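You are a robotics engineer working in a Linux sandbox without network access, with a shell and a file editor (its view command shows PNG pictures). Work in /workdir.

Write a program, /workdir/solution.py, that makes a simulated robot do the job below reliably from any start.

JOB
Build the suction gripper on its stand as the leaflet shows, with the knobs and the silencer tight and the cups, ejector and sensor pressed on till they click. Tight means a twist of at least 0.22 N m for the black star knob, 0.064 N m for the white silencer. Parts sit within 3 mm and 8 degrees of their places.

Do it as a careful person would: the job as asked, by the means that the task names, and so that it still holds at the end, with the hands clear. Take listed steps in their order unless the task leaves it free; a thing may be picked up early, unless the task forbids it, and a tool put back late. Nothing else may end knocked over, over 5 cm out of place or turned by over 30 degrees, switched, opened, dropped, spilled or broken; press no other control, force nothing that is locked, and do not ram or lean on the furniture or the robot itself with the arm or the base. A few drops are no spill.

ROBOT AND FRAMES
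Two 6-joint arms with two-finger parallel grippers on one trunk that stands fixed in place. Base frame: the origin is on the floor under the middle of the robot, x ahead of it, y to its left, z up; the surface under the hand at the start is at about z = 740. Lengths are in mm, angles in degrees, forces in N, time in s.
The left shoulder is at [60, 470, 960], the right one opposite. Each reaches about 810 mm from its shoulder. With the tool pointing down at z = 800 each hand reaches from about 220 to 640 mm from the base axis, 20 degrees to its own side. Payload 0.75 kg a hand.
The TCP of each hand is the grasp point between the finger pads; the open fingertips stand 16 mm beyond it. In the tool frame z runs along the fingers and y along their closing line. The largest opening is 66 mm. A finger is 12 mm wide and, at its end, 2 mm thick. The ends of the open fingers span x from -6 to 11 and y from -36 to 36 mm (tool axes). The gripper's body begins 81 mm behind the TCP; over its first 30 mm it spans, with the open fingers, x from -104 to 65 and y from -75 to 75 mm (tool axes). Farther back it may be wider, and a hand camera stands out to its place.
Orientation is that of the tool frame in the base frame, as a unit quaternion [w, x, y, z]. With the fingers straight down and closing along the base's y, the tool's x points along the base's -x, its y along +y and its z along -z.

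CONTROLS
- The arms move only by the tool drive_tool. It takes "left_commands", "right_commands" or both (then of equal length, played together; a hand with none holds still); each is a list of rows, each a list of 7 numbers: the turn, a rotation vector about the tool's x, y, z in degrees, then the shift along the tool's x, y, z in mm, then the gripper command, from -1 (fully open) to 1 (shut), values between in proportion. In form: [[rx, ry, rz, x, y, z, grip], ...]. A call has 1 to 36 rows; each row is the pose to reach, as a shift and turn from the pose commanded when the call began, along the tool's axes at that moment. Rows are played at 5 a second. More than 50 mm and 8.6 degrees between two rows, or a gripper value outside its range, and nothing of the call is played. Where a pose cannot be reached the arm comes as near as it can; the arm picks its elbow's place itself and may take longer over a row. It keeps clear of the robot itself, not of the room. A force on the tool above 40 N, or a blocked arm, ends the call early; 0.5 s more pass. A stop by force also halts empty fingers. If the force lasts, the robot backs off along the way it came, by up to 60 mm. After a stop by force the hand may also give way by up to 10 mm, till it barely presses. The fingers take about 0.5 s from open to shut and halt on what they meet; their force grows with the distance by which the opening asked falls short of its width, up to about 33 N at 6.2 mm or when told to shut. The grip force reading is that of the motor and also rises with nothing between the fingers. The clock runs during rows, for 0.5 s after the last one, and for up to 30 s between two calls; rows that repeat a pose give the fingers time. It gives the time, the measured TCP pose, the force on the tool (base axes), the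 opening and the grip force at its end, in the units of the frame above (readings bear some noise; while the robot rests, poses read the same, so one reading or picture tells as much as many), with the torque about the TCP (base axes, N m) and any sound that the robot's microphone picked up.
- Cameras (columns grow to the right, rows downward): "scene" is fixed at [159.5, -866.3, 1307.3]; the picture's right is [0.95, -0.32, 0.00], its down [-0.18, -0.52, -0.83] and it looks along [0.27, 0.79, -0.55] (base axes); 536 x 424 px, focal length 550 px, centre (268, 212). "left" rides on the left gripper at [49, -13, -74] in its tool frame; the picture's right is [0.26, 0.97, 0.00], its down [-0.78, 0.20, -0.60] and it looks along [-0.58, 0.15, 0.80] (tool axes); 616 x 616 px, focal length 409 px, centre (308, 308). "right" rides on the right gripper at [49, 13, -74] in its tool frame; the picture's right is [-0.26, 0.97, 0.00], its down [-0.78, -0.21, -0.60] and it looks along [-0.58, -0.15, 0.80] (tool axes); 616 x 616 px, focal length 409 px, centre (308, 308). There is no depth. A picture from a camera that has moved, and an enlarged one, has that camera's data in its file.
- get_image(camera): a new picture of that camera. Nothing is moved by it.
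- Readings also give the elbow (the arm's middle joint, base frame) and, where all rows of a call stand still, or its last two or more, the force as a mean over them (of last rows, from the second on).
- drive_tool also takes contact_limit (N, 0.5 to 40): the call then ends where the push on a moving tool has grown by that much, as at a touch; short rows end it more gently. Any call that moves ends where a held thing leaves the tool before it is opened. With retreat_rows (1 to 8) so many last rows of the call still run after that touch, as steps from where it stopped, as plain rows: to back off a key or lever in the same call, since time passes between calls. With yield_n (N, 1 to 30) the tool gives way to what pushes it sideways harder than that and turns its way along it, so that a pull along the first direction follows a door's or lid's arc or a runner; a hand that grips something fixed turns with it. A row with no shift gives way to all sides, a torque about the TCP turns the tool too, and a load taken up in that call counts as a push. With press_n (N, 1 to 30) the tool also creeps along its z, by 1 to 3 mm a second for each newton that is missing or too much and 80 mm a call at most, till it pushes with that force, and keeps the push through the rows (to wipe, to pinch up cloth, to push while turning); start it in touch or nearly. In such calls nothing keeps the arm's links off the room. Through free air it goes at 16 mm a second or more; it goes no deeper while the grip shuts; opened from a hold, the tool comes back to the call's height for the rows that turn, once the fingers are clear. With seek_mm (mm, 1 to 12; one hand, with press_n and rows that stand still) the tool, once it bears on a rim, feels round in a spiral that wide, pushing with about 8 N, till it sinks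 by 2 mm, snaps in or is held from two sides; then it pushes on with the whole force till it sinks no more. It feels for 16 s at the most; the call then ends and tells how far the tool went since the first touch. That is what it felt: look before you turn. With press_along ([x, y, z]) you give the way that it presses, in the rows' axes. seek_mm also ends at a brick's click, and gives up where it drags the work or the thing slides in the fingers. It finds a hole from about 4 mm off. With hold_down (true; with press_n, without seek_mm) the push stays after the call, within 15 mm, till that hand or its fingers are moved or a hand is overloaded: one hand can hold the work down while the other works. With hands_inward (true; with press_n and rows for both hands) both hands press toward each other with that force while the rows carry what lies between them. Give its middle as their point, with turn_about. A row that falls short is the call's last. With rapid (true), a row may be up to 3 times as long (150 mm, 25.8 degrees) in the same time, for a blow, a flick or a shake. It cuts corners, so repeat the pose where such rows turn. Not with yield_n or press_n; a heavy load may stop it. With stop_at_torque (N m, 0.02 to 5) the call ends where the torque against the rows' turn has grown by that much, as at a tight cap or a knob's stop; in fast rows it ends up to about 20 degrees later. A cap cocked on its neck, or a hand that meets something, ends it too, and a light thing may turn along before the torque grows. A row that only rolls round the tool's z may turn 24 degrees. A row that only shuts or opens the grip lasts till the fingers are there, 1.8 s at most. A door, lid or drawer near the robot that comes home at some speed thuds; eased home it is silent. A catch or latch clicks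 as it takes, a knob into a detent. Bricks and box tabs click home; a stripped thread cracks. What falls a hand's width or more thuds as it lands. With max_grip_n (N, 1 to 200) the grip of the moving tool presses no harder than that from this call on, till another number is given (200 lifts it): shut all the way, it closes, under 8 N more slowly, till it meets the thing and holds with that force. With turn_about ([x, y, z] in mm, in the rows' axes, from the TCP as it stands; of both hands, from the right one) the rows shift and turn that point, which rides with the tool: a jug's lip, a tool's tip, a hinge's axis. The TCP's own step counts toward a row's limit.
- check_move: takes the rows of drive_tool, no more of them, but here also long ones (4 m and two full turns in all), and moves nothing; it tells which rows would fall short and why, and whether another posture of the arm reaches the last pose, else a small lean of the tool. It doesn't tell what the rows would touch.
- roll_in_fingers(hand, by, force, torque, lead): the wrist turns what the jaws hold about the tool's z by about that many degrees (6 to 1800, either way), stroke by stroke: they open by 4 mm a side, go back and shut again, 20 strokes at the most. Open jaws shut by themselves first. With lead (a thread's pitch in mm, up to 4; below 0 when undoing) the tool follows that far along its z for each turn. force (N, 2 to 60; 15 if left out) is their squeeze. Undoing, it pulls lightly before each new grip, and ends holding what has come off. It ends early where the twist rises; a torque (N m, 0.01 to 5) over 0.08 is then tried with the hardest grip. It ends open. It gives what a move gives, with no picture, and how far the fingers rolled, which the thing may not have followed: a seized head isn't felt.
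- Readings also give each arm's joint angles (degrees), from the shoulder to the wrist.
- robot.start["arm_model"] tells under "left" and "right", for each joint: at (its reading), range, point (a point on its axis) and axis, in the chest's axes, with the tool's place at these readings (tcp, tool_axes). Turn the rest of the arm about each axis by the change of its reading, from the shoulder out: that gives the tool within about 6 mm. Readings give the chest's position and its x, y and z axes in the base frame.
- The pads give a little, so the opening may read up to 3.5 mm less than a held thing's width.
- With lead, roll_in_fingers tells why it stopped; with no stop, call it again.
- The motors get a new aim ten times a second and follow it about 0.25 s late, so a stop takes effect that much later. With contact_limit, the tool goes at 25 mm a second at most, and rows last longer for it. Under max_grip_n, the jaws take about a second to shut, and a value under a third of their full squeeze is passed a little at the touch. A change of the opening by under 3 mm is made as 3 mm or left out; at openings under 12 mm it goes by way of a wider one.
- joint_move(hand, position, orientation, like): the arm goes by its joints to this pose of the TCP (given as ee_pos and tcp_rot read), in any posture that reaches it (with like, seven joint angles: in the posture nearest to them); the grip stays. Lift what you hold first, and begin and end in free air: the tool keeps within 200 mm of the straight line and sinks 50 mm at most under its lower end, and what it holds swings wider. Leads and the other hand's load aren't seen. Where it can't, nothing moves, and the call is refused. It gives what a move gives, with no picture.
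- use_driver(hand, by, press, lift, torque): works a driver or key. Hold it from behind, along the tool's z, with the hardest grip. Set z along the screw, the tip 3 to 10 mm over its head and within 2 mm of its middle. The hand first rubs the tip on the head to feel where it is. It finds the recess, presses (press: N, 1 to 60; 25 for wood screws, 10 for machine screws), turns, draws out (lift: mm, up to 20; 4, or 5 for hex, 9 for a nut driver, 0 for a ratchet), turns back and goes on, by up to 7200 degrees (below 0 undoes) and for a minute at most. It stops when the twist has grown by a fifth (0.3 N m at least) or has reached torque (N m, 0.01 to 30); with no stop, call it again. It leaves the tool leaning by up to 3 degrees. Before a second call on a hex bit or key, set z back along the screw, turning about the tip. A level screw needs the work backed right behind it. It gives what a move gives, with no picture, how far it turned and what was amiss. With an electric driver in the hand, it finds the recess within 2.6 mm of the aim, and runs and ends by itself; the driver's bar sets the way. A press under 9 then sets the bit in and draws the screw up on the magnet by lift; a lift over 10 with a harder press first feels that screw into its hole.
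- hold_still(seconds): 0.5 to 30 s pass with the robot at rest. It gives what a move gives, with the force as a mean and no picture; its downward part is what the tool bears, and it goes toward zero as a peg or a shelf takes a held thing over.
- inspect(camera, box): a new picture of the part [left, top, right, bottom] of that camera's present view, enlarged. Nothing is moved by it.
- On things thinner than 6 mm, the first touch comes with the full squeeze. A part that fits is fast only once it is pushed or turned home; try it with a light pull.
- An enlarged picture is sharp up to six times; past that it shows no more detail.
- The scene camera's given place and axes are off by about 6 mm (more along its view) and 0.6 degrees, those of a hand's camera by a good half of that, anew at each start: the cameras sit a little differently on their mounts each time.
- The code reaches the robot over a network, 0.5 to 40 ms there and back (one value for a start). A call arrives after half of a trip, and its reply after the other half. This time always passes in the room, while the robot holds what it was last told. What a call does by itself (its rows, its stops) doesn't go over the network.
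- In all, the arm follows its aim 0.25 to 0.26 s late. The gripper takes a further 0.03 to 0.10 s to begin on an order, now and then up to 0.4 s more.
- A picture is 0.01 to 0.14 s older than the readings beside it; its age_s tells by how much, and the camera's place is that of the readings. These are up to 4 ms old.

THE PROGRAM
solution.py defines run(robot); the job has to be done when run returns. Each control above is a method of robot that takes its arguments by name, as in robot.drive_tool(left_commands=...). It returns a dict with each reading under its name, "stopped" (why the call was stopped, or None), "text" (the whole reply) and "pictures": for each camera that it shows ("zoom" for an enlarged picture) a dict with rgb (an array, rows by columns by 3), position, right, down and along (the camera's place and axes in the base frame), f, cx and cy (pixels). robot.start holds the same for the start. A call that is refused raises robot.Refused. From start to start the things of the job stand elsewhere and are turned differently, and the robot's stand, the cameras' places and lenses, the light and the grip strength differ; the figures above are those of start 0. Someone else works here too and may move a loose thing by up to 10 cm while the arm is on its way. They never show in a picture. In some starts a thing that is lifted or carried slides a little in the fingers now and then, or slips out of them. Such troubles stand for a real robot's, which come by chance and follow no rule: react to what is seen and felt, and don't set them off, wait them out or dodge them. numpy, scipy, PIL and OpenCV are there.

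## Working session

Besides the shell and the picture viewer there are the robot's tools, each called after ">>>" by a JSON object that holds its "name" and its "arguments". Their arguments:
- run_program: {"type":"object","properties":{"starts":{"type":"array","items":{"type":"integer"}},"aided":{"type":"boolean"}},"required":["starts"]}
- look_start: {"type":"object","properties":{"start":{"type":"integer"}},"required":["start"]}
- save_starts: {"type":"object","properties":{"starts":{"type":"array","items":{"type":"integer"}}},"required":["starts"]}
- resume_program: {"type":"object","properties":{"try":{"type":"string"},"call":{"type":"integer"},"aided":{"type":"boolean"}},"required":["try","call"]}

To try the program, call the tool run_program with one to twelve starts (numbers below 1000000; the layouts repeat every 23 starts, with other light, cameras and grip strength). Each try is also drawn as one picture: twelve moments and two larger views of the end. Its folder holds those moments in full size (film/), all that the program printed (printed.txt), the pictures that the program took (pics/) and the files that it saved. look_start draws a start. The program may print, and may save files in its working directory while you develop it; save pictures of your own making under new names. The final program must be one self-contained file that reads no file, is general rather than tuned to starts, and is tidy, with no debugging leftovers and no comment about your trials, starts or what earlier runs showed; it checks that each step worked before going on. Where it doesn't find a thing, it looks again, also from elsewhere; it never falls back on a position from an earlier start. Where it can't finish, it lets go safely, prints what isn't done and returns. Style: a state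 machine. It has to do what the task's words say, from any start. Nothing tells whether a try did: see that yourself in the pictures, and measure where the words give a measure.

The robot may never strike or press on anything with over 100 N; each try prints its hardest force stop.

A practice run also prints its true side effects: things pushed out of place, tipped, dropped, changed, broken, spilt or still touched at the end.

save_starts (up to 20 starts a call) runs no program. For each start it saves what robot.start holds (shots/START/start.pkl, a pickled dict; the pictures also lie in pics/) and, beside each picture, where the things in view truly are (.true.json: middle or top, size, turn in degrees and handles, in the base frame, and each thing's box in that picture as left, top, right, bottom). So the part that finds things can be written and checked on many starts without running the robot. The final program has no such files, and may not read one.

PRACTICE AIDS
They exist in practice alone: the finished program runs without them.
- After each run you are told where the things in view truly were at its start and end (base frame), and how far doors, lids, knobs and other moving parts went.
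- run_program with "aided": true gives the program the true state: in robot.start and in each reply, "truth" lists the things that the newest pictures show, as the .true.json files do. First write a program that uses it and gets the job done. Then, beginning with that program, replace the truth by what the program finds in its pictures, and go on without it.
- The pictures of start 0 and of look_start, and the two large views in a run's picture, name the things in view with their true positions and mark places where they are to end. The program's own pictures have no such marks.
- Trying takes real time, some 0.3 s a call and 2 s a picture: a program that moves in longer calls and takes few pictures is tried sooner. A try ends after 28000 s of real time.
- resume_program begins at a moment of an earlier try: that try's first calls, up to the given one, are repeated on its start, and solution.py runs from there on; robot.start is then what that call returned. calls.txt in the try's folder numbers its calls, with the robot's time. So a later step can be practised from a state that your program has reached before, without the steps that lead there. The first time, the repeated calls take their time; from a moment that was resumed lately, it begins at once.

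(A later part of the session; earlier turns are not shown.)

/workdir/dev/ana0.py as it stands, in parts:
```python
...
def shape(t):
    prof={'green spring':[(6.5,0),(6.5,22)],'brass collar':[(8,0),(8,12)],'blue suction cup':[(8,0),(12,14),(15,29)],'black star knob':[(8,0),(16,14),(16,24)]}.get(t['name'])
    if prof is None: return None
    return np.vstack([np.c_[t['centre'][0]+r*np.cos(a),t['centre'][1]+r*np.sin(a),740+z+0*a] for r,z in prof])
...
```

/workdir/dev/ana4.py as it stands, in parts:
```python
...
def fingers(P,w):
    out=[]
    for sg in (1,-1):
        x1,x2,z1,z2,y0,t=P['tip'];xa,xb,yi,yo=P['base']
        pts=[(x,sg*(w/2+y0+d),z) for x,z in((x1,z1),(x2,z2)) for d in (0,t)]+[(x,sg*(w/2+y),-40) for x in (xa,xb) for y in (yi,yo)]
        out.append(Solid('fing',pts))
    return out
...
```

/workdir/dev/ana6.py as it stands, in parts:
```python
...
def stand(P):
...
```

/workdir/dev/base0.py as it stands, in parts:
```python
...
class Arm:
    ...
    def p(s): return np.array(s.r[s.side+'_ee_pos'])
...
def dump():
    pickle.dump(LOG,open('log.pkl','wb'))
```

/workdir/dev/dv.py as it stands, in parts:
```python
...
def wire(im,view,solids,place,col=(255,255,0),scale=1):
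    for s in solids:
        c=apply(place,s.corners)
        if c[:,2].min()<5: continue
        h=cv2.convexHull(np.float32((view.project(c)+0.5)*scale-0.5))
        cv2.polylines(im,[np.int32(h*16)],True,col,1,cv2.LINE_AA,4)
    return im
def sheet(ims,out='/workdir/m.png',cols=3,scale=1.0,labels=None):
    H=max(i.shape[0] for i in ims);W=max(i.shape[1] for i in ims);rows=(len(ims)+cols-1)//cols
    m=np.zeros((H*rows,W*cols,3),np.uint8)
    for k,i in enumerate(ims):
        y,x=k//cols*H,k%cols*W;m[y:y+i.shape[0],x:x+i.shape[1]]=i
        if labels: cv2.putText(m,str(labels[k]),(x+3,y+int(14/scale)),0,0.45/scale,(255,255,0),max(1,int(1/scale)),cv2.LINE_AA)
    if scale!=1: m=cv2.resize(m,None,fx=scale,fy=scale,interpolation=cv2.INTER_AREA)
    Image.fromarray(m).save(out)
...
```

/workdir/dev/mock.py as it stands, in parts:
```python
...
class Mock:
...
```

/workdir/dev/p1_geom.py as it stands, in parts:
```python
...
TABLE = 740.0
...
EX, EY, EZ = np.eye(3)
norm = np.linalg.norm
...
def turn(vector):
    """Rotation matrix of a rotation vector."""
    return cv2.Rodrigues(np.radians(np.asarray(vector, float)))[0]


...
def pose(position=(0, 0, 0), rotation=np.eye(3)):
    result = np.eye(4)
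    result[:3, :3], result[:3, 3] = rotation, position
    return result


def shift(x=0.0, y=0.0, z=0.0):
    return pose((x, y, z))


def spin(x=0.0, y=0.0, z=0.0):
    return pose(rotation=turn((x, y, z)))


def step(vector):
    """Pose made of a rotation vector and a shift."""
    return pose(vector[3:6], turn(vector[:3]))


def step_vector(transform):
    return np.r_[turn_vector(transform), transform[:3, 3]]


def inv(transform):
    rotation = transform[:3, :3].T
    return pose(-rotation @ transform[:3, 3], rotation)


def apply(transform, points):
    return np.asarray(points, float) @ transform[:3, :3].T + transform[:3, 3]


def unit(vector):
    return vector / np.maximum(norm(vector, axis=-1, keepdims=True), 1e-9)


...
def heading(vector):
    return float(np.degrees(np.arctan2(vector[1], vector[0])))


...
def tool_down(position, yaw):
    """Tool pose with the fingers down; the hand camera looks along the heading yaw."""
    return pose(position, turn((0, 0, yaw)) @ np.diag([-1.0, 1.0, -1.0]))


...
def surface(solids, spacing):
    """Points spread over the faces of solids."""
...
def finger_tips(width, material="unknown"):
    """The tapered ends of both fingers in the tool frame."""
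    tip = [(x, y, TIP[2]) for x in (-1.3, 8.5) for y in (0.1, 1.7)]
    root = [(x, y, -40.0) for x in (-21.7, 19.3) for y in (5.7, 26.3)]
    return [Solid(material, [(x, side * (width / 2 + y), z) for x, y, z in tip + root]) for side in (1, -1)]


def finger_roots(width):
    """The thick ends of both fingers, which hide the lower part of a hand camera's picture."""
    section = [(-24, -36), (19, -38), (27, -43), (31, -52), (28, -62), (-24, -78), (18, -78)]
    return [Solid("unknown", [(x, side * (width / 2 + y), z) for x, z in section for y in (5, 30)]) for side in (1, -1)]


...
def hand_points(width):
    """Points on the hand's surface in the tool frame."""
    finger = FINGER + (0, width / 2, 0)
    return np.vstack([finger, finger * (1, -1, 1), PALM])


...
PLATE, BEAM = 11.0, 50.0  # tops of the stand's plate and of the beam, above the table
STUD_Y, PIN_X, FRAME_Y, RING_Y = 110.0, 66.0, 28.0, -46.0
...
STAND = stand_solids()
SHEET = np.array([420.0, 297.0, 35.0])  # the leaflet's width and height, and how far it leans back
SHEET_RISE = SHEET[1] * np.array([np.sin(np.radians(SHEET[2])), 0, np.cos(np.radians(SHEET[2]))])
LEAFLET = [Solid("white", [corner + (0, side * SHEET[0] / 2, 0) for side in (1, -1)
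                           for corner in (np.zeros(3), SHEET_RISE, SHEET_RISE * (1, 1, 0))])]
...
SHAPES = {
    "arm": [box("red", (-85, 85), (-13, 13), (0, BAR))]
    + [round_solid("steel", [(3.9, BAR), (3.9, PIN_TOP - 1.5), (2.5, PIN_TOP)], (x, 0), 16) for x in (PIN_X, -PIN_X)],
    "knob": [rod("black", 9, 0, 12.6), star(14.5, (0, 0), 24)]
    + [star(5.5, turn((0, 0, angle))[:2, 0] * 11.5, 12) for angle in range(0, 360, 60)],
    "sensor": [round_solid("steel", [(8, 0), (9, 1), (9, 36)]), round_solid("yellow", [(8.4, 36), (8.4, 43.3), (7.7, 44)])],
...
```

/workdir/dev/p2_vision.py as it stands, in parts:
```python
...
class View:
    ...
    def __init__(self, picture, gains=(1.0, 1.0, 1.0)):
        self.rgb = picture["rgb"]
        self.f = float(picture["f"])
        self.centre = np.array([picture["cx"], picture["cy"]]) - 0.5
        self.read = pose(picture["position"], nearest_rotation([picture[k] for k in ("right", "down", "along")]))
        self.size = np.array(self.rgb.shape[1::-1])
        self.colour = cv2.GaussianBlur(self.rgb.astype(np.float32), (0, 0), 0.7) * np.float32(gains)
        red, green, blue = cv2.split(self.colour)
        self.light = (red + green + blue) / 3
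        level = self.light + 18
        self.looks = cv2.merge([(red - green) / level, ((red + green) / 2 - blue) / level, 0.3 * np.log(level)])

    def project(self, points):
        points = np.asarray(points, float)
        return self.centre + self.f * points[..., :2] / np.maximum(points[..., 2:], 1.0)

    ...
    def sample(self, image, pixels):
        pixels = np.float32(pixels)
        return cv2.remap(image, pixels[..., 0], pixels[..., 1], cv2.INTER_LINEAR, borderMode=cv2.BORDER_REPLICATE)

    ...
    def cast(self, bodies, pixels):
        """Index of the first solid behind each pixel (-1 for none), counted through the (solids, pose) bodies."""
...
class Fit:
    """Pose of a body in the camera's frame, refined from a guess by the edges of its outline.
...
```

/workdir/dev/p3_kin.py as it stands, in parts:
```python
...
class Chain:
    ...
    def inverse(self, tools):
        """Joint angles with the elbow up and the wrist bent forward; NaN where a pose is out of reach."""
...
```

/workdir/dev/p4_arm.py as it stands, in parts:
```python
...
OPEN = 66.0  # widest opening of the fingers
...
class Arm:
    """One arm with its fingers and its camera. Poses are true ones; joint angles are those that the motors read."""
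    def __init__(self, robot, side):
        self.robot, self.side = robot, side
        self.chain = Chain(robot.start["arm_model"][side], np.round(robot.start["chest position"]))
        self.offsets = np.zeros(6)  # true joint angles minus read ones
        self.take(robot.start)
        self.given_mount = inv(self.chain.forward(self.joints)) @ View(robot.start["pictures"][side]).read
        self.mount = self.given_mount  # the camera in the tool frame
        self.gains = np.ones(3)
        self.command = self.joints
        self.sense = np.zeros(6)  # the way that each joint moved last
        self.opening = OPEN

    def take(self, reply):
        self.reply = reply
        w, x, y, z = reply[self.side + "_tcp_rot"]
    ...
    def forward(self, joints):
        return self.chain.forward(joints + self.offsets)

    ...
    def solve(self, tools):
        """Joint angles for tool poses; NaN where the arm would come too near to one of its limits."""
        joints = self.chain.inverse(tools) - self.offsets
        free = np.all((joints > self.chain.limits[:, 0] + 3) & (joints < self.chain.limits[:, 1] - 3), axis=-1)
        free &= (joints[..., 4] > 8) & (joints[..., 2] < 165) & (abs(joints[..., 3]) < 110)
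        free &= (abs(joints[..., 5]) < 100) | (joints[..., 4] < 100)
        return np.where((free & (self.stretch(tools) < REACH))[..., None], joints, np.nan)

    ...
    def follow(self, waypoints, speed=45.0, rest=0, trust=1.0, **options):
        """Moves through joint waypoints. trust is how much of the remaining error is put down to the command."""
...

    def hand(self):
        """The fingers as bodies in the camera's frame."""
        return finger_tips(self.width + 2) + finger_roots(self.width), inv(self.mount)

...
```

```bash
cd /workdir/dev; sed -i 's/SHEET = np.array(\[420.0, 297.0, 35.0\])/SHEET = np.array([424.0, 300.0, 27.0])/' p1_geom.py
python3 - <<'E'
s=open('p4_arm.py').read()
i=s.index('    def hand(self):')
s=s[:i]+'''    def picture(self):
        return HandView(self, self.robot.get_image(camera=self.side)["pictures"][self.side])


class HandView(View):
    """A picture of a hand's camera, with the state of the arm that took it."""

    def __init__(self, arm, picture):
        super().__init__(picture, arm.gains)
        self.arm, self.width = arm, arm.width
        self.joints = arm.chain.inverse(self.read @ inv(arm.given_mount))
        if not abs(self.joints - arm.joints).max() < 3:
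            self.joints = arm.joints
        self.fingers = finger_tips(self.width + 2) + finger_roots(self.width)

    @property
    def camera(self):
        return self.arm.forward(self.joints) @ self.arm.mount

    def bodies(self, things=()):
        """The fingers and the given (solids, pose) things of the base frame, in the camera's frame."""
        to_camera = inv(self.camera)
        return [(self.fingers, inv(self.arm.mount))] + [(solids, to_camera @ place) for solids, place in things]

    def hidden(self, bodies, margin):
        """Mask of the pixels that lie on the bodies or within a margin of them."""
        grid = np.stack(np.meshgrid(*(np.arange(1.5, side, 4) for side in self.size)), axis=-1)
        mask = np.uint8(self.cast(bodies, grid.reshape(-1, 2)) >= 0).reshape(grid.shape[:2])
        mask = cv2.resize(mask, tuple(self.size), interpolation=cv2.INTER_NEAREST)
        return cv2.dilate(mask, cv2.getStructuringElement(cv2.MORPH_ELLIPSE, (2 * margin + 1,) * 2)) > 0

    def pixels(self, points):
        return self.project(apply(inv(self.camera), points))

    def on_level(self, pixels, height):
        """Where the rays through the pixels meet a level plane."""
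        camera = self.camera
        rays = self.rays(pixels) @ camera[:3, :3].T
        return camera[:3, 3] + rays * (height - camera[2, 3]) / np.minimum(rays[..., 2:], -1e-3)
'''
s=s.replace('''        self.opening = OPEN

    def take''','''        self.opening = OPEN
        self.load = None  # the part in the fingers, placed in the tool frame

    def take''')
open('p4_arm.py','w').write(s)
s=open('p2_vision.py').read()
s=s.replace('''        self.colour = cv2.GaussianBlur(self.rgb.astype(np.float32), (0, 0), 0.7) * np.float32(gains)
''','''        self.balance(gains)

    def balance(self, gains):
        self.colour = cv2.GaussianBlur(self.rgb.astype(np.float32), (0, 0), 0.7) * np.float32(gains)
''')
open('p2_vision.py','w').write(s)
E
cat > p5_world.py <<'E'


# ---------------------------------------------------------------- what is where

CELL = 10.0  # the table is mapped in cells of this size
CELLS = np.stack(np.broadcast_arrays(np.arange(150, 800, CELL)[:, None], np.arange(-640, 690, CELL), TABLE), axis=-1)
TABLE_COLOUR = np.array([145.0, 152.0, 148.5])  # each camera is balanced to show the table like this


class Part:
    def __init__(self, kind, place):
        self.kind, self.place = kind, place

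    @property
    def body(self):
        return SHAPES[self.kind], self.place

    @property
    def middle(self):
        return apply(self.place, (0, 0, HEIGHTS[self.kind] / 2))


class Obstacles:
    """Convex solids in the base frame, for clearance checks."""

    def __init__(self, bodies):
        corners = [apply(place, solid.corners) for solids, place in bodies for solid in solids]
        self.low, self.high = (np.array([pick(c, 0) for c in corners]).reshape(-1, 3) for pick in (np.min, np.max))
        self.planes = [solid.planes @ inv(place) for solids, place in bodies for solid in solids]

    def clearance(self, points, enough):
        """The least distance of the points from the solids, if that is less than enough."""
        gap = enough
        overlap = (self.high > points.min(0) - gap) & (self.low < points.max(0) + gap)
        for index in np.flatnonzero(overlap.all(1)):
            near = points[points[:, 2] < self.high[index, 2] + gap]
            near = near[np.all((near > self.low[index] - gap) & (near < self.high[index] + gap), axis=1)]
            if len(near):
                gap = min(gap, (near @ self.planes[index][:, :3].T + self.planes[index][:, 3]).max(1).min())
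        return gap


class World:
    """What is known of the stand, the leaflet, the table and the parts."""

    def __init__(self):
        self.stand = self.leaflet = None
        self.loose, self.fitted = [], {}
        self.sights = []  # pictures of the stand with their fits
        self.seen, self.table = np.zeros((2, *CELLS.shape[:2]), bool)

    def furniture(self):
        things = [(STAND, self.stand), (LEAFLET, self.leaflet)]
        return [thing for thing in things if thing[1] is not None] + [part.body for part in self.fitted.values()]

    def obstacles(self, without=None):
        return Obstacles(self.furniture() + [part.body for part in self.loose if part is not without])

    def calibrate(self):
        """Finds the stand's place and the arms' joint offsets that explain all pictures of the stand."""
        arms = list(dict.fromkeys(view.arm for view, _ in self.sights))
        noise = np.diag(np.square([0.12, 0.12, 0.12, 0.6, 0.6, 0.6]))
        weights = [np.linalg.inv(np.linalg.cholesky(np.linalg.inv(fit.information) + noise)) for _, fit in self.sights]
        first, beam = self.stand, shift(z=BEAM)

        def errors(values):
            self.stand = first @ pose((*values[:2], 0), turn(values[2] * EZ))
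            for arm, offsets in zip(arms, values[3:].reshape(-1, 6)):
                arm.offsets = offsets
            misses = [weight @ step_vector(inv(view.camera @ fit.place @ beam) @ self.stand @ beam)
                      for (view, fit), weight in zip(self.sights, weights)]
            return np.concatenate(misses + [values[:3] / 100, values[3:] / 3])

        start = np.concatenate([np.zeros(3)] + [arm.offsets for arm in arms])
        errors(least_squares(errors, start, loss="soft_l1", f_scale=2, xtol=1e-4).x)

    def find_leaflet(self, views):
        """Searches behind the stand for the outline of a sheet that is brighter and warmer than its surroundings."""
        width, rise = SHEET[0] / 2 * EY, unit(SHEET_RISE)
        shares = np.linspace(0.05, 0.95, 8)[:, None]
        rims = [(-width + 2 * shares * width, rise)] + [(side * width + shares * SHEET_RISE, -side * EY) for side in (1, -1)]
        inner, outer = (np.vstack([rim + side * 7 * inward for rim, inward in rims]) for side in (1, -1))
        feet = np.array([(x, y, 0) for x in np.arange(160, 400, 6.0) for y in np.arange(-180, 181, 6.0)])
        yaws = np.arange(-16, 17, 2.0)
        merit = np.zeros((len(yaws), len(feet)))
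        for view in views:
            paper = cv2.GaussianBlur(view.looks @ np.float32([1.5, 0.5, 1]), (0, 0), 1.0)
            paper[view.hidden(view.bodies([(STAND, self.stand)]), 4)] = np.nan
            paper[[0, -1]] = paper[:, [0, -1]] = np.nan
            for row, yaw in zip(merit, yaws):
                inside, outside = (view.sample(paper, view.pixels(apply(self.stand, feet[:, None] + apply(spin(z=yaw), rim))))
                                   for rim in (inner, outer))
                row += np.nansum(np.tanh((inside - outside) / 0.1), axis=1)
        best, foot = np.unravel_index(merit.argmax(), merit.shape)
        self.leaflet = self.stand @ pose(feet[foot], turn(yaws[best] * EZ))

    def cells_in(self, view):
        """Which cells of the table a picture shows well, and their pixels."""
        pixels = view.pixels(CELLS)
        sight = view.camera[:3, 3] - CELLS
        shown = view.inside(pixels, 16) & (norm(sight, axis=-1) < np.minimum(640, 1.7 * sight[..., 2]))
        hidden = view.hidden(view.bodies(), 16) | view.hidden(view.bodies(self.furniture()), 4)
        return shown & (view.sample(np.uint8(hidden), pixels) == 0), pixels

    def balance(self, views):
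        """Sets one camera's colour gains by the table beside the stand."""
        beside = np.all(abs(apply(inv(self.stand), CELLS)[..., :2] - (40, 0)) < (160, 400), axis=-1)
        colours = []
        for view in views:
            shown, pixels = self.cells_in(view)
            colours.append(view.sample(view.rgb, pixels)[shown & beside])
        views[0].arm.gains = TABLE_COLOUR / np.median(np.vstack(colours), axis=0)
        for view in views:
            view.balance(view.arm.gains)


def find_mount(views):
    """The place of a hand's camera in the tool frame, from the open fingers in its pictures."""
    guess = inv(views[0].arm.given_mount)
    fits = [Fit(view, finger_tips(view.width, "black"), guess, [0.4, 0.4, 0.4, 3, 3, 3],
                [(finger_roots(view.width), guess)], reaches=(14, 8, 4, 2, 2)) for view in views]
    changes = [step_vector(inv(guess) @ fit.place) for fit in fits if fit.support > 0.6]
    return inv(guess @ step(np.median(changes, axis=0))) if changes else inv(guess)


def find_stand(view):
    """Searches a picture for the black ring and frame on the beam and fits the whole stand there."""
    size, half = 1.5, 50
    grid = np.stack(np.broadcast_arrays(np.arange(150, 700, size), np.arange(-480, 480, size)[:, None], TABLE + BEAM + 4), -1)
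    light = view.sample(view.light, view.pixels(grid))
    around = cv2.morphologyEx(light, cv2.MORPH_CLOSE, np.ones((11, 11)))
    lines = cv2.GaussianBlur((around - light) / (around + 30), (0, 0), 1.5)
    window = (2 * half + 1,) * 2
    level = np.sqrt(np.maximum(cv2.blur(lines ** 2, window) - cv2.blur(lines, window) ** 2, 0) + 4e-4)[half:-half, half:-half]
    marks = [(x, FRAME_Y + y, 0) for x, y in ((13, 30), (-13, 30), (-13, -30), (13, -30))] + [(0, RING_Y, 0)]
    found = []
    for yaw in range(0, 360, 5):
        *frame, ring = np.int32(np.round(apply(spin(z=yaw), marks)[:, :2] / size + half))
        pattern = cv2.circle(cv2.polylines(np.zeros(window, np.float32), [np.array(frame)], True, 1.0, 2), tuple(ring), 8, 1.0, 3)
        pattern = cv2.GaussianBlur(pattern, (0, 0), 1.5)
        _, score, _, (column, row) = cv2.minMaxLoc(cv2.matchTemplate(lines, pattern, cv2.TM_CCOEFF) / level / pattern.std())
        found.append((score, yaw, *grid[row + half, column + half, :2]))
    _, yaw, x, y = max(found)
    guess = inv(view.camera) @ pose((x, y, TABLE), turn(yaw * EZ))
    fit = Fit(view, STAND, guess, [5, 5, 5, 5, 5, 20], view.bodies(), (12, 9, 6, 4, 3, 2), shift(z=BEAM))
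    return fit if fit.support > 0.6 and fit.count > 120 else None
E
cat >> p1_geom.py <<'E'
HEIGHTS = {kind: max(solid.corners[:, 2].max() for solid in solids) for kind, solids in SHAPES.items()}
SKINS = {kind: surface(solids, 4.0) for kind, solids in SHAPES.items()}
E
cat > p7_travel.py <<'E'


# ---------------------------------------------------------------- ways through free air

SIGHT = unit(np.array([-0.3, 0.0, 1.0]))  # a line of sight that the fingers leave free, in the tool frame


def facing(arm, point, lean=0.0, roll=0.0, sway=0.0):
    """Tool pose at a point: leaning away from the shoulder, swayed sideways and rolled about the fingers."""
    return tool_down(point, heading(point - arm.chain.shoulder)) @ spin(y=-lean) @ spin(x=sway) @ spin(z=roll)


def viewpoint(arm, point, distance, lean=0.0, roll=0.0, sway=0.0):
    """Tool pose from which the camera sees a point at a distance."""
    return facing(arm, point, lean, roll, sway) @ shift(*-arm.mount[:3, 3] - distance * SIGHT)


def carried_points(arm):
    """Points on the hand and on its load, in the tool frame."""
    points = hand_points(max(arm.width, arm.opening))
    return points if arm.load is None else np.vstack([points, apply(arm.load.place, SKINS[arm.load.kind])])


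def room(obstacles, points, enough):
    """Clearance of points from the obstacles and from the table."""
    return obstacles.clearance(points, min(enough, points[:, 2].min() - TABLE))


def lifted(arm, joints, height):
    """Joint angles for the tool raised to a height, and drawn in as far as the arm's reach asks."""
    tool = arm.forward(joints)
    tool[2, 3] = max(tool[2, 3], height)
    inward = unit((arm.chain.shoulder - tool[:3, 3]) * (1, 1, 0))
    options = arm.solve(np.array([shift(*inward * way) @ tool for way in range(0, 160, 8)]))
    options = options[np.isfinite(options[:, 0])]
    return options[0] if len(options) else joints


def route(arm, goal, obstacles):
    """The lowest way by joint waypoints that keeps clear of everything; failing that, the clearest."""
    points = carried_points(arm)
    ends = [room(obstacles, apply(arm.forward(joints), points), 18.0) for joints in (arm.joints, goal)]
    ways = []
    for height in (0, 120, 160, 200, 260, 330):
        waypoints = [arm.joints, lifted(arm, arm.joints, TABLE + height), lifted(arm, goal, TABLE + height), goal]
        waypoints = [b for a, b in zip(waypoints, waypoints[1:]) if abs(b - a).max() > 0.01] or [goal]
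        tools = np.vstack([arm.forward(np.linspace(a, b, int(abs(b - a) @ [0.6, 0.5, 0.5, 0.25, 0.25, 0.13]) + 2))
                           for a, b in zip([arm.joints] + waypoints, waypoints)])
        lack = 0.0
        for tool in tools:
            wanted = min(18.0, *(end - 1.5 + 0.2 * norm(tool[:3, 3] - other[:3, 3])
                                 for end, other in zip(ends, tools[[0, -1]])))
            lack = max(lack, wanted - room(obstacles, apply(tool, points), wanted))
        if lack <= 0:
            return waypoints
        ways.append((lack, -height, waypoints))
    return min(ways)[2]
E
cat > p9_job.py <<'E'


# ---------------------------------------------------------------- the job

class Job:
    def __init__(self, robot):
        self.robot, self.world = robot, World()
        self.arms = [Arm(robot, side) for side in ("left", "right")]
        self.active = None  # the arm that is out of its parking place

    # ---- moving

    def park(self, arm):
        place = arm.chain.shoulder * (1, 1.12, 1) + (230, 0, 120)
        arm.follow(route(arm, arm.solve(facing(arm, place)), self.world.obstacles()))
        self.active = None

    def go(self, arm, tool, speed=45.0):
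        """Takes an arm to a tool pose through free air, once the other arm is out of the way."""
        goal = arm.solve(tool)
        if np.isnan(goal[0]):
            return False
        if self.active not in (None, arm):
            self.park(self.active)
        self.active = arm
        return arm.follow(route(arm, goal, self.world.obstacles()), speed)

    def view_from(self, arm, tools):
        """A picture from the first of the tool poses that is within reach and clear of everything."""
        obstacles, points = self.world.obstacles(), carried_points(arm)
        for tool in tools:
            if np.isfinite(arm.solve(tool)[0]) and room(obstacles, apply(tool, points), 25.0) >= 25:
                self.go(arm, tool)
                return arm.picture()
        return None

    # ---- getting to know the table

    def locate_stand(self):
        world = self.world
        views = [HandView(arm, self.robot.start["pictures"][arm.side]) for arm in self.arms]
        for arm, view in zip(self.arms, views):
            arm.mount = find_mount([view])
        for arm in sorted(self.arms, key=lambda arm: -abs(arm.tool[1, 3])):
            self.park(arm)
        places = [(arm, np.array([x, y * np.sign(arm.chain.shoulder[1]), TABLE]))
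                  for x, y in ((420, 100), (420, 300), (330, 0), (520, 200)) for arm in self.arms]
        while views or places:
            if not views:
                arm, place = places.pop(0)
                views.append(self.view_from(arm, [viewpoint(arm, place, 430, lean) for lean in (0, 10, 20)]))
            view = views.pop(0)
            fit = view and find_stand(view)
            if fit:
                place = view.camera @ fit.place
                world.stand = pose((*place[:2, 3], TABLE), turn(heading(place[:3, 0]) * EZ))
                return "calibrate"
        return "give_up"

    def calibrate(self):
        world, views = self.world, []
        for arm in self.arms:
            for distance, lean, roll, sway in ((340, 0, 0, 0), (240, 0, 70, 0), (260, 0, 0, 22), (240, 20, 0, 0),
                                               (260, 0, 0, -22), (240, 0, -70, 0), (280, -22, 0, 0)):
                beam = apply(world.stand, BEAM * EZ)
                view = self.view_from(arm, [viewpoint(arm, beam, distance + 4 * more, lean + more, roll, sway)
                                            for more in range(0, 50, 6)])
                fit = view and find_stand(view)
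                views += [view] if view else []
                if fit:
                    world.sights.append((view, fit))
                    world.calibrate()
            own = [view for view, _ in world.sights if view.arm is arm]
            if len(own) < 3:
                return "give_up"
            arm.mount = find_mount(own)
            world.balance([view for view in views if view.arm is arm])
        world.calibrate()
        world.find_leaflet(views[::2])
        for view in views:
            self.observe(view)
        return "survey"

    def observe(self, view):
        shown, pixels = self.world.cells_in(view)
        self.world.seen |= shown

    def survey(self, done=lambda: False):
        """Looks at the table from above until every cell that can be shown has been seen."""
        world = self.world
        for arm in sorted(self.arms, key=lambda arm: arm is not self.active):
            side = np.sign(arm.chain.shoulder[1])
            tools = [facing(arm, arm.chain.shoulder + (*turn(-side * angle * EZ)[:2, 0] * radius, 110), lean, roll)
                     for angle in range(-30, 61, 15) for radius in (230, 330, 430, 520)
                     for lean in (-22, 0) for roll in (0, 60, -60)]
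            tools = np.array([tool for tool in tools if np.isfinite(arm.solve(tool)[0]) and tool[0, 3] < 560])
            view = HandView(arm, self.robot.start["pictures"][arm.side])
            free = np.uint8(~view.hidden(view.bodies(), 22))
            shows = []
            for camera in tools @ arm.mount:
                pixels, sight = view.project(apply(inv(camera), CELLS)), camera[:3, 3] - CELLS
                near = norm(sight, axis=-1) < np.minimum(620, 1.6 * sight[..., 2])
                shows.append(near & view.inside(pixels, 22) & (view.sample(free, pixels) > 0))
            shows = np.array(shows) & (side * CELLS[..., 1] > -20) & world.wanted()
            while not done():
                gains = (shows & ~world.seen).sum((1, 2))
                if gains.max() < 12:
                    break
                best = gains.argmax()
                shows[best] = False
                view = self.view_from(arm, [tools[best]])
                if view:
                    self.observe(view)
        return "choose"
E
python3 - <<'E'
s=open('p5_world.py').read()
s=s.replace('''    def cells_in(self, view):''','''    def wanted(self):
        """The cells where parts can lie in sight: not under the stand, nor behind the leaflet."""
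        beside = np.any(abs(apply(inv(self.stand), CELLS)[..., :2]) > (100, 190), axis=-1)
        on_leaflet = apply(inv(self.leaflet), CELLS)
        behind = (on_leaflet[..., 0] > -15) & (abs(on_leaflet[..., 1]) < SHEET[0] / 2 + 15 + 0.4 * on_leaflet[..., 0])
        return beside & ~behind

    def cells_in(self, view):''')
open('p5_world.py','w').write(s)
E
cat > e9.py <<'E'

import pickle,time
def run(robot):
    LOG=[];g=robot.get_image;last={}
    def get_image(camera):
        r=g(camera=camera);last['r']=r;return r
    class R:
        def __getattr__(s,k): return get_image if k=='get_image' else getattr(robot,k)
    job=Job(R());pic0=Arm.picture
    def picture(arm):
        v=pic0(arm);r=last['r'];LOG.append(dict(side=arm.side,pic=r['pictures'][arm.side],truth=r.get('truth'),joints=arm.joints,width=arm.width));return v
    Arm.picture=picture
    for f in (job.locate_stand,job.calibrate,job.survey):
        t=time.process_time();s=f();print(s,len(LOG),round(time.process_time()-t,1))
        if s=='give_up':break
    w=job.world
    print(step_vector(w.stand).round(1),step_vector(inv(w.stand)@w.leaflet).round(),[len([1 for v,_ in w.sights if v.arm is a]) for a in job.arms],(w.wanted()&~w.seen).sum())
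    pickle.dump(dict(log=LOG,start=robot.start,stand=w.stand,leaflet=w.leaflet,arms={a.side:(a.offsets,a.mount,a.gains) for a in job.arms}),open('log.pkl','wb'))
E
cat > t10.py <<'E'
from dv import *
from mock import Mock
import time
for st in (0,16,19,5,17):
    m=Mock(st);j=Job(m);t=time.time();print(st,j.locate_stand(),m.calls,m.pics,round(time.time()-t,1))
    w=j.world
    if w.stand is None: w.stand=pose((420,276 if st==19 else 0,740))
    print(step_vector(w.stand))
    for arm in j.arms:
        for distance, lean, roll, sway in ((340, 0, 0, 0), (240, 0, 70, 0), (260, 0, 0, 22), (240, 20, 0, 0),(260, 0, 0, -22), (240, 0, -70, 0), (280, -22, 0, 0)):
            beam = apply(w.stand, BEAM * EZ)
            v=j.view_from(arm,[viewpoint(arm, beam, distance + 4 * more, lean + more, roll, sway) for more in range(0, 50, 6)])
            if st in(0,19):print('  ',arm.side,v and (arm.tool[:3,3],arm.joints.round()))
    w.leaflet=w.stand@shift(x=250);t=time.time();p=m.pics;j.survey();print(m.pics-p,m.calls,m.rows,round(time.time()-t,1),(w.wanted()&~w.seen).sum())
E
python3 t10.py
```

```text
0 calibrate 2 0 0.3
[  0.     0.    -1.24 408.49 -26.37 740.  ]
   left (array([ 372.33,   48.17, 1060.05]), array([54., 33., 41., -0., 99., -2.]))
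   left (array([418.96,  34.28, 982.97]), array([ 50.,  36.,  52.,   1.,  81., -74.]))
   left (array([450.94,  65.07, 972.01]), array([ 38.,  47.,  36.,  23.,  97., -15.]))
   left (array([372.44,  40.26, 936.15]), array([54., 23., 84.,  0., 52., -2.]))
   left (array([328.42, -20.92, 969.3 ]), array([ 69.,  46.,  39., -23.,  95.,  13.]))
   left (array([370.84,  -1.53, 976.38]), array([57., 41., 43.,  0., 89., 72.]))
   left (array([ 355.72,   71.23, 1085.14]), array([53., 25., 50.,  0., 98., -2.]))
   right (array([ 388.62,  -70.68, 1042.09]), array([ 51.,  36.,  39.,  -0., 104.,  -2.]))
   right (array([383.97, -32.8 , 938.93]), array([53., 42., 48., -0., 90., 72.]))
   right (array([350.96, -13.66, 961.23]), array([ 65.,  44.,  43., -22.,  97.,  11.]))
   right (array([374.02, -95.76, 931.38]), array([50., 16., 96.,  1., 47., -2.]))
   right (array([453.15, -93.  , 942.61]), array([ 36.,  48.,  41.,  21.,  98., -14.]))
   right (array([417.39, -57.1 , 975.03]), array([ 49.,  35.,  54.,  -0.,  84., -73.]))
   right (array([ 375.09,  -88.41, 1076.79]), array([ 50.,  29.,  45.,   0., 104.,  -1.]))
9 27 391 0.7 5
16 calibrate 2 0 0.3
[  0.     0.     0.04 423.54 -11.64 740.  ]
10 28 410 0.8 0
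19 calibrate 2 0 0.3
[  0.     0.    -2.67 415.96 281.09 740.  ]
   left (array([ 381.15,  314.46, 1044.1 ]), array([26., -1., 94.,  0., 87., -3.]))
   left (array([429.56, 308.33, 941.57]), array([ 24.,  13.,  97.,   0.,  72., -74.]))
   left (array([425.42, 363.63, 948.57]), array([  5.,  13.,  98.,  21.,  79., -28.]))
   left (array([356.69, 328.48, 933.03]), array([ 25., -12., 132.,   1.,  39.,  -4.]))
   left (array([369.21, 246.08, 959.66]), array([ 47.,  11.,  98., -21.,  79.,  24.]))
   left (array([387.13, 281.06, 949.44]), array([ 30.,   7., 103.,   0.,  70.,  72.]))
   left (array([462.48, 273.95, 982.46]), array([ 26.,  36.,  55.,  -1., 112.,  -2.]))
   right (array([ 317.94,   44.78, 1071.38]), array([63., 24., 60.,  1., 66., -2.]))
   right (array([ 279.76,  120.06, 1011.94]), array([71., 33., 58., -5., 53., 78.]))
   right (array([218.94, 111.75, 984.61]), array([ 85.,  36.,  61., -37.,  64.,  38.]))
   right (array([359.13, 119.28, 952.51]), array([63., 40., 59.,  2., 42., -2.]))
   right (array([437.04,  18.77, 983.9 ]), array([ 42.,  40.,  54.,  37.,  66., -39.]))
   right (array([ 391.61,   92.16, 1028.02]), array([ 58.,  40.,  44.,   4.,  61., -78.]))
   right (array([ 320.34,   47.89, 1108.36]), array([63., 32., 39.,  1., 83., -1.]))
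9 28 399 0.7 13
5 calibrate 2 0 0.3
[  0.     0.     0.05 345.17 140.4  740.  ]
10 28 434 0.7 8
17 give_up 17 8 2.6
[  0.   0.   0. 420.   0. 740.]
10 46 668 0.7 12
```

```bash
cd /workdir/dev; cat > mk.sh <<'E'
#!/bin/bash
cd /workdir/dev; cat p[0-9]_*.py $1 > ../solution.py
E
chmod +x mk.sh; ./mk.sh e9.py; python3 mock.py 0
```

```text
calibrate 0 0.3
give_up 7 1.8
Traceback (most recent call last):
  File "/workdir/dev/mock.py", line 39, in <module>
    m=Mock(int(sys.argv[1]) if len(sys.argv)>1 else 0);runpy.run_path('/workdir/solution.py')['run'](m);print('ok calls',m.calls,'rows',m.rows,'pics',m.pics)
                                                       ~~~~~~~~~~~~~~~~~~~~~~~~~~~~~~~~~~~~~~~~~~~~~^^^
  File "/workdir/solution.py", line 992, in run
    print(step_vector(w.stand).round(1),step_vector(inv(w.stand)@w.leaflet).round(),[len([1 for v,_ in w.sights if v.arm is a]) for a in job.arms],(w.wanted()&~w.seen).sum())
                                                    ~~~~~~~~~~~~^~~~~~~~~~
ValueError: matmul: Input operand 1 does not have enough dimensions (has 0, gufunc core with signature (n?,k),(k,m?)->(n?,m?) requires 1)
```

>>> {"name": "run_program", "arguments": {"starts": [1,19], "aided": true}}

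```text
start 1: the program ran to its end; ended at 108 s after 52 calls; force stops 0; side effects: none; picture: runs/015_start1/film.png
truly, at the start (base frame, mm): green spring middle [285.0, 169.0, 751.0], turned 162.0 degrees; red cross arm middle [453.0, 234.0, 769.0], turned -84.0 degrees; red cross arm middle [673.0, -339.0, 769.0], turned 19.0 degrees; green spring middle [435.0, 315.0, 751.0], turned -99.0 degrees; green spring middle [531.0, -185.0, 751.0], turned -34.0 degrees; brass collar middle [580.0, 102.0, 746.0], turned 146.0 degrees; brass collar middle [641.0, 405.0, 746.0], turned 83.0 degrees; brass collar middle [603.0, -423.0, 746.0], turned 96.0 degrees; green spring middle [608.0, 141.0, 751.0], turned 137.0 degrees; brass collar middle [513.0, -225.0, 746.0], turned 118.0 degrees; blue suction cup middle [476.0, 393.0, 754.0], turned -14.0 degrees; blue suction cup middle [450.0, 510.0, 754.0], turned -72.0 degrees; black star knob middle [597.0, 201.0, 753.0], turned 153.0 degrees; blue suction cup middle [327.0, -391.0, 754.0], turned 128.0 degrees; blue suction cup middle [351.0, -70.0, 754.0], turned 63.0 degrees; grey vacuum ejector middle [635.0, 271.0, 751.0], turned -78.0 degrees
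truly, at the end (base frame, mm): green spring middle [285.0, 169.0, 751.0], turned 162.0 degrees; red cross arm middle [453.0, 234.0, 769.0], turned -84.0 degrees; red cross arm middle [673.0, -339.0, 769.0], turned 19.0 degrees; green spring middle [435.0, 315.0, 751.0], turned -99.0 degrees; green spring middle [531.0, -185.0, 751.0], turned -34.0 degrees; brass collar middle [580.0, 102.0, 746.0], turned 146.0 degrees; brass collar middle [603.0, -423.0, 746.0], turned 96.0 degrees; brass collar middle [513.0, -225.0, 746.0], turned 118.0 degrees; blue suction cup middle [476.0, 393.0, 754.0], turned -14.0 degrees; blue suction cup middle [450.0, 510.0, 754.0], turned -72.0 degrees; blue suction cup middle [327.0, -391.0, 754.0], turned 128.0 degrees; blue suction cup middle [351.0, -70.0, 754.0], turned 63.0 degrees; grey vacuum ejector middle [635.0, 271.0, 751.0], turned -78.0 degrees; black star knob middle [433.0, -265.0, 753.0], turned -113.0 degrees; white silencer middle [626.0, -24.0, 749.0], turned 91.0 degrees; part sensor middle [363.0, -197.0, 749.0], turned 112.0 degrees
calibrate 1 0.9
survey 15 7.8
choose 23 0.8
[0.000e+00 0.000e+00 2.000e-01 4.486e+02 2.930e+01 7.400e+02] [  0.   0.   4. 262. -30.   0.] [7, 7] 7

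start 19: the program ran to its end; ended at 105 s after 50 calls; force stops 0; side effects: none; picture: runs/015_start19/film.png
truly, at the start (base frame, mm): green spring middle [569.0, 349.0, 751.0], turned 44.0 degrees; red cross arm middle [256.0, 558.0, 769.0], turned -174.0 degrees; red cross arm middle [451.0, -239.0, 769.0], turned -75.0 degrees; green spring middle [577.0, 535.0, 751.0], turned 36.0 degrees; green spring middle [559.0, -70.0, 751.0], turned -43.0 degrees; brass collar middle [560.0, 311.0, 746.0], turned 86.0 degrees; brass collar middle [551.0, 385.0, 746.0], turned 17.0 degrees; brass collar middle [509.0, 80.0, 746.0], turned 94.0 degrees; green spring middle [419.0, -35.0, 751.0], turned -99.0 degrees; brass collar middle [396.0, 79.0, 746.0], turned 174.0 degrees; blue suction cup middle [339.0, 525.0, 754.0], turned 6.0 degrees; blue suction cup middle [443.0, 606.0, 754.0], turned 145.0 degrees; black star knob middle [581.0, 161.0, 753.0], turned 83.0 degrees; blue suction cup middle [556.0, 220.0, 754.0], turned -58.0 degrees; blue suction cup middle [248.0, 124.0, 754.0], turned 62.0 degrees; grey vacuum ejector middle [429.0, 497.0, 751.0], turned 158.0 degrees
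truly, at the end (base frame, mm): green spring middle [569.0, 349.0, 751.0], turned 44.0 degrees; red cross arm middle [256.0, 558.0, 769.0], turned -174.0 degrees; red cross arm middle [451.0, -239.0, 769.0], turned -75.0 degrees; green spring middle [577.0, 535.0, 751.0], turned 36.0 degrees; green spring middle [559.0, -70.0, 751.0], turned -43.0 degrees; brass collar middle [560.0, 311.0, 746.0], turned 86.0 degrees; brass collar middle [551.0, 385.0, 746.0], turned 17.0 degrees; brass collar middle [509.0, 80.0, 746.0], turned 94.0 degrees; green spring middle [419.0, -35.0, 751.0], turned -99.0 degrees; brass collar middle [396.0, 79.0, 746.0], turned 174.0 degrees; blue suction cup middle [339.0, 525.0, 754.0], turned 6.0 degrees; blue suction cup middle [443.0, 606.0, 754.0], turned 145.0 degrees; black star knob middle [581.0, 161.0, 753.0], turned 83.0 degrees; blue suction cup middle [556.0, 220.0, 754.0], turned -58.0 degrees; blue suction cup middle [248.0, 124.0, 754.0], turned 62.0 degrees; grey vacuum ejector middle [429.0, 497.0, 751.0], turned 158.0 degrees
calibrate 0 0.4
survey 14 8.1
choose 22 0.9
[0.000e+00 0.000e+00 5.000e-01 4.000e+02 2.836e+02 7.400e+02] [  0.   0.   0. 262. -60.   0.] [7, 7] 12
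```

```bash
cd /workdir; cat > dev/ld.py <<'E'
from dv import *
from mock import Mock
KIND={'green spring':'spring','red cross arm':'arm','brass collar':'collar','blue suction cup':'cup','black star knob':'knob','grey vacuum ejector':'ejector','white silencer':'silencer','part sensor':'sensor'}
def load(folder):
    D=pickle.load(open(folder+'/log.pkl','rb'))
    class R: start=D['start']
    job=Job(R);w=job.world;w.stand,w.leaflet=D['stand'],D['leaflet'];views=[]
    for a in job.arms: a.offsets,a.mount,a.gains=D['arms'][a.side]
    for e in D['log']:
        a=job.arms[e['side']=='right'];a.joints,a.width=e['joints'],e['width'];v=HandView(a,e['pic']);v.truth=e['truth'];views.append(v)
    return job,views
E
cat > dev/t11.py <<'E'
from ld import *
job,V=load(sys.argv[1]);w=job.world;ims=[]
for v in V:
    im=np.uint8(np.clip(v.colour,0,255))
    for b in v.bodies([(LEAFLET,w.leaflet),(STAND[:2],w.stand)])[1:]: wire(im,v,*b)
    for t in v.truth:
        cv2.circle(im,tuple(np.int32(v.pixels(np.array(t['centre'])))),3,(255,0,255),-1)
    ims.append(im)
print(V[-1].truth[0])
sheet(ims,cols=6,scale=.45,labels=list(range(len(V))))
E
python3 dev/t11.py runs/015_start1
```

```text
{'name': 'green spring', 'centre': [285.0, 169.0, 751.0], 'size': [13.0, 13.0, 22.0], 'yaw': 162.0, 'tilt': 0, 'foot_top_z': [740.0, 762.0]}
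```

View /workdir/m.png

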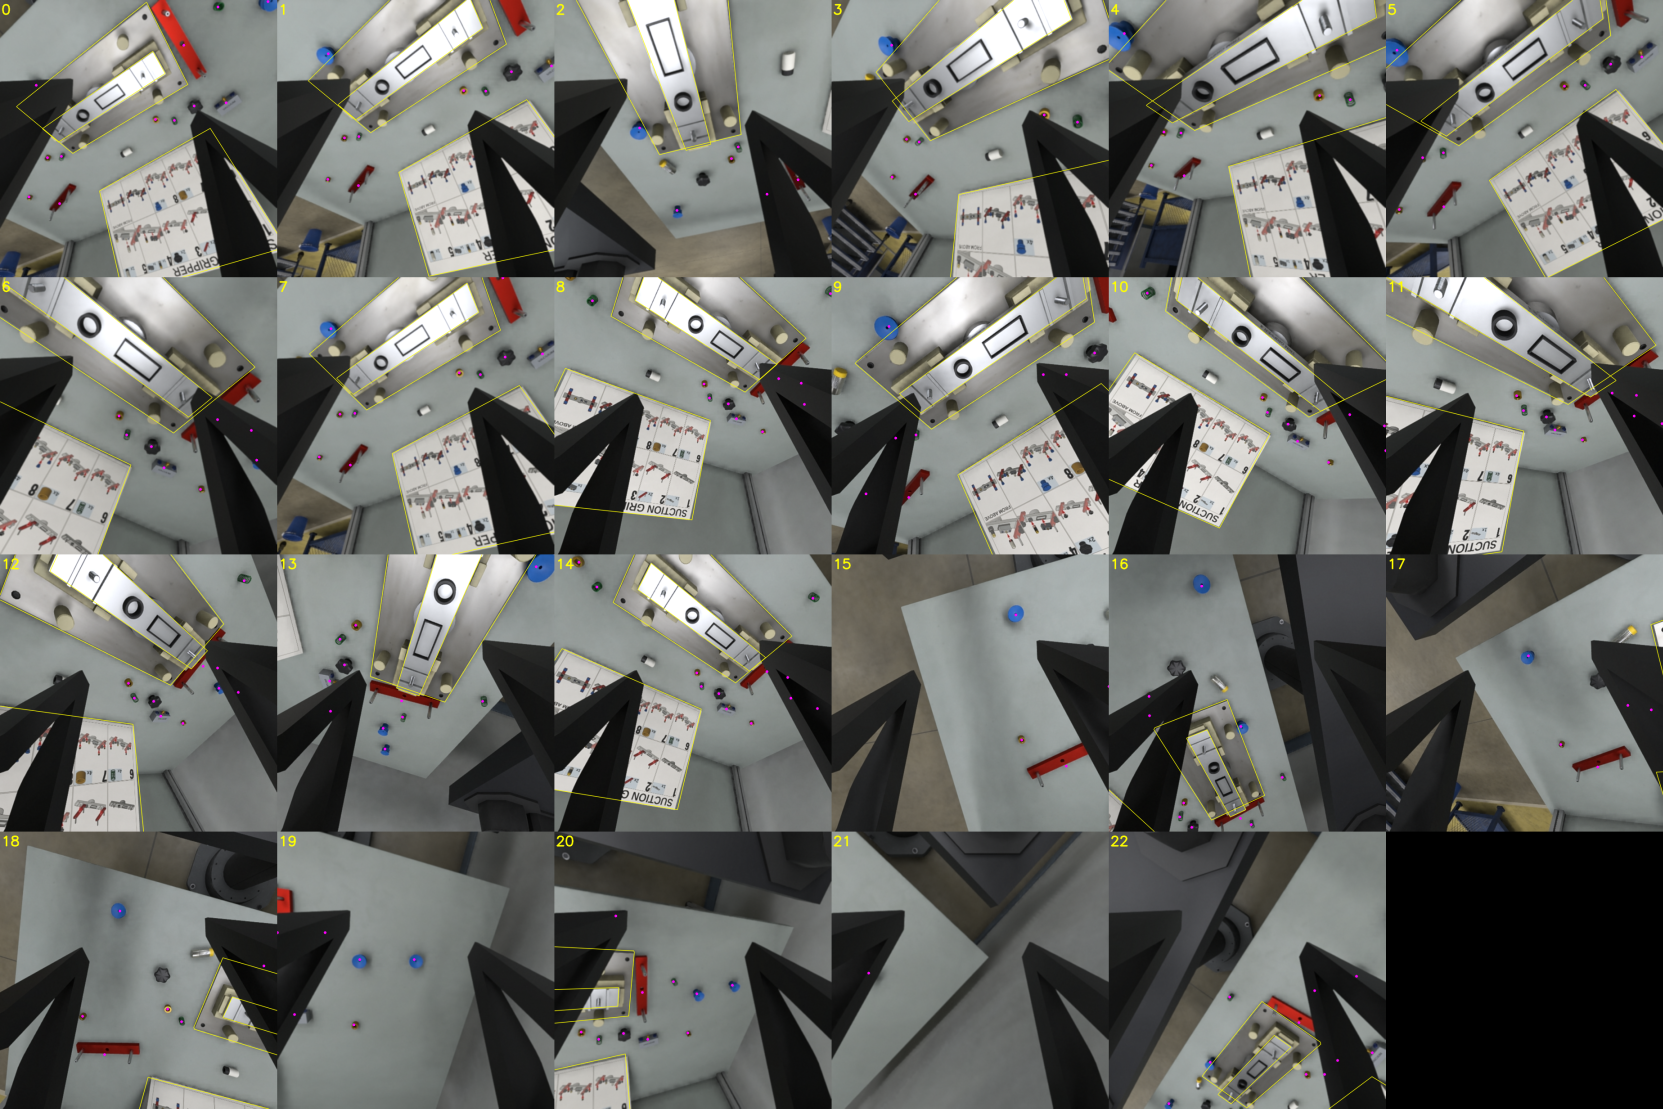

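```bash
cd /workdir/dev; python3 - <<'E'
s=open('p9_job.py').read()
s=s.replace("place = arm.chain.shoulder * (1, 1.12, 1) + (230, 0, 120)","place = arm.chain.shoulder + (230, 0, 120)")
s=s.replace("for angle in range(-30, 61, 15)","for angle in range(0, 61, 12)")
open('p9_job.py','w').write(s)
s=open('p5_world.py').read()
s=s.replace('''        beside = np.any(abs(apply(inv(self.stand), CELLS)[..., :2]) > (100, 190), axis=-1)
''','''        away = abs(apply(inv(self.stand), CELLS)[..., :2])
        beside = np.any(away > (100, 190), axis=-1) & np.all(away < (400, 640), axis=-1)
''').replace("np.arange(150, 800, CELL)","np.arange(170, 800, CELL)")
open('p5_world.py','w').write(s)
E
./mk.sh e9.py; python3 t10.py | grep -v array
```

```text
0 calibrate 2 0 0.4
[  0.     0.    -1.24 408.49 -26.37 740.  ]
8 26 348 0.7 6
16 calibrate 2 0 0.3
[  0.     0.     0.04 423.54 -11.64 740.  ]
9 27 375 0.7 0
19 calibrate 2 0 0.4
[  0.     0.    -2.67 415.96 281.09 740.  ]
8 26 348 0.7 14
5 calibrate 2 0 0.4
[  0.     0.     0.05 345.17 140.4  740.  ]
8 26 362 0.7 6
17 give_up 17 8 2.9
[  0.   0.   0. 420.   0. 740.]
9 43 579 0.7 0
```

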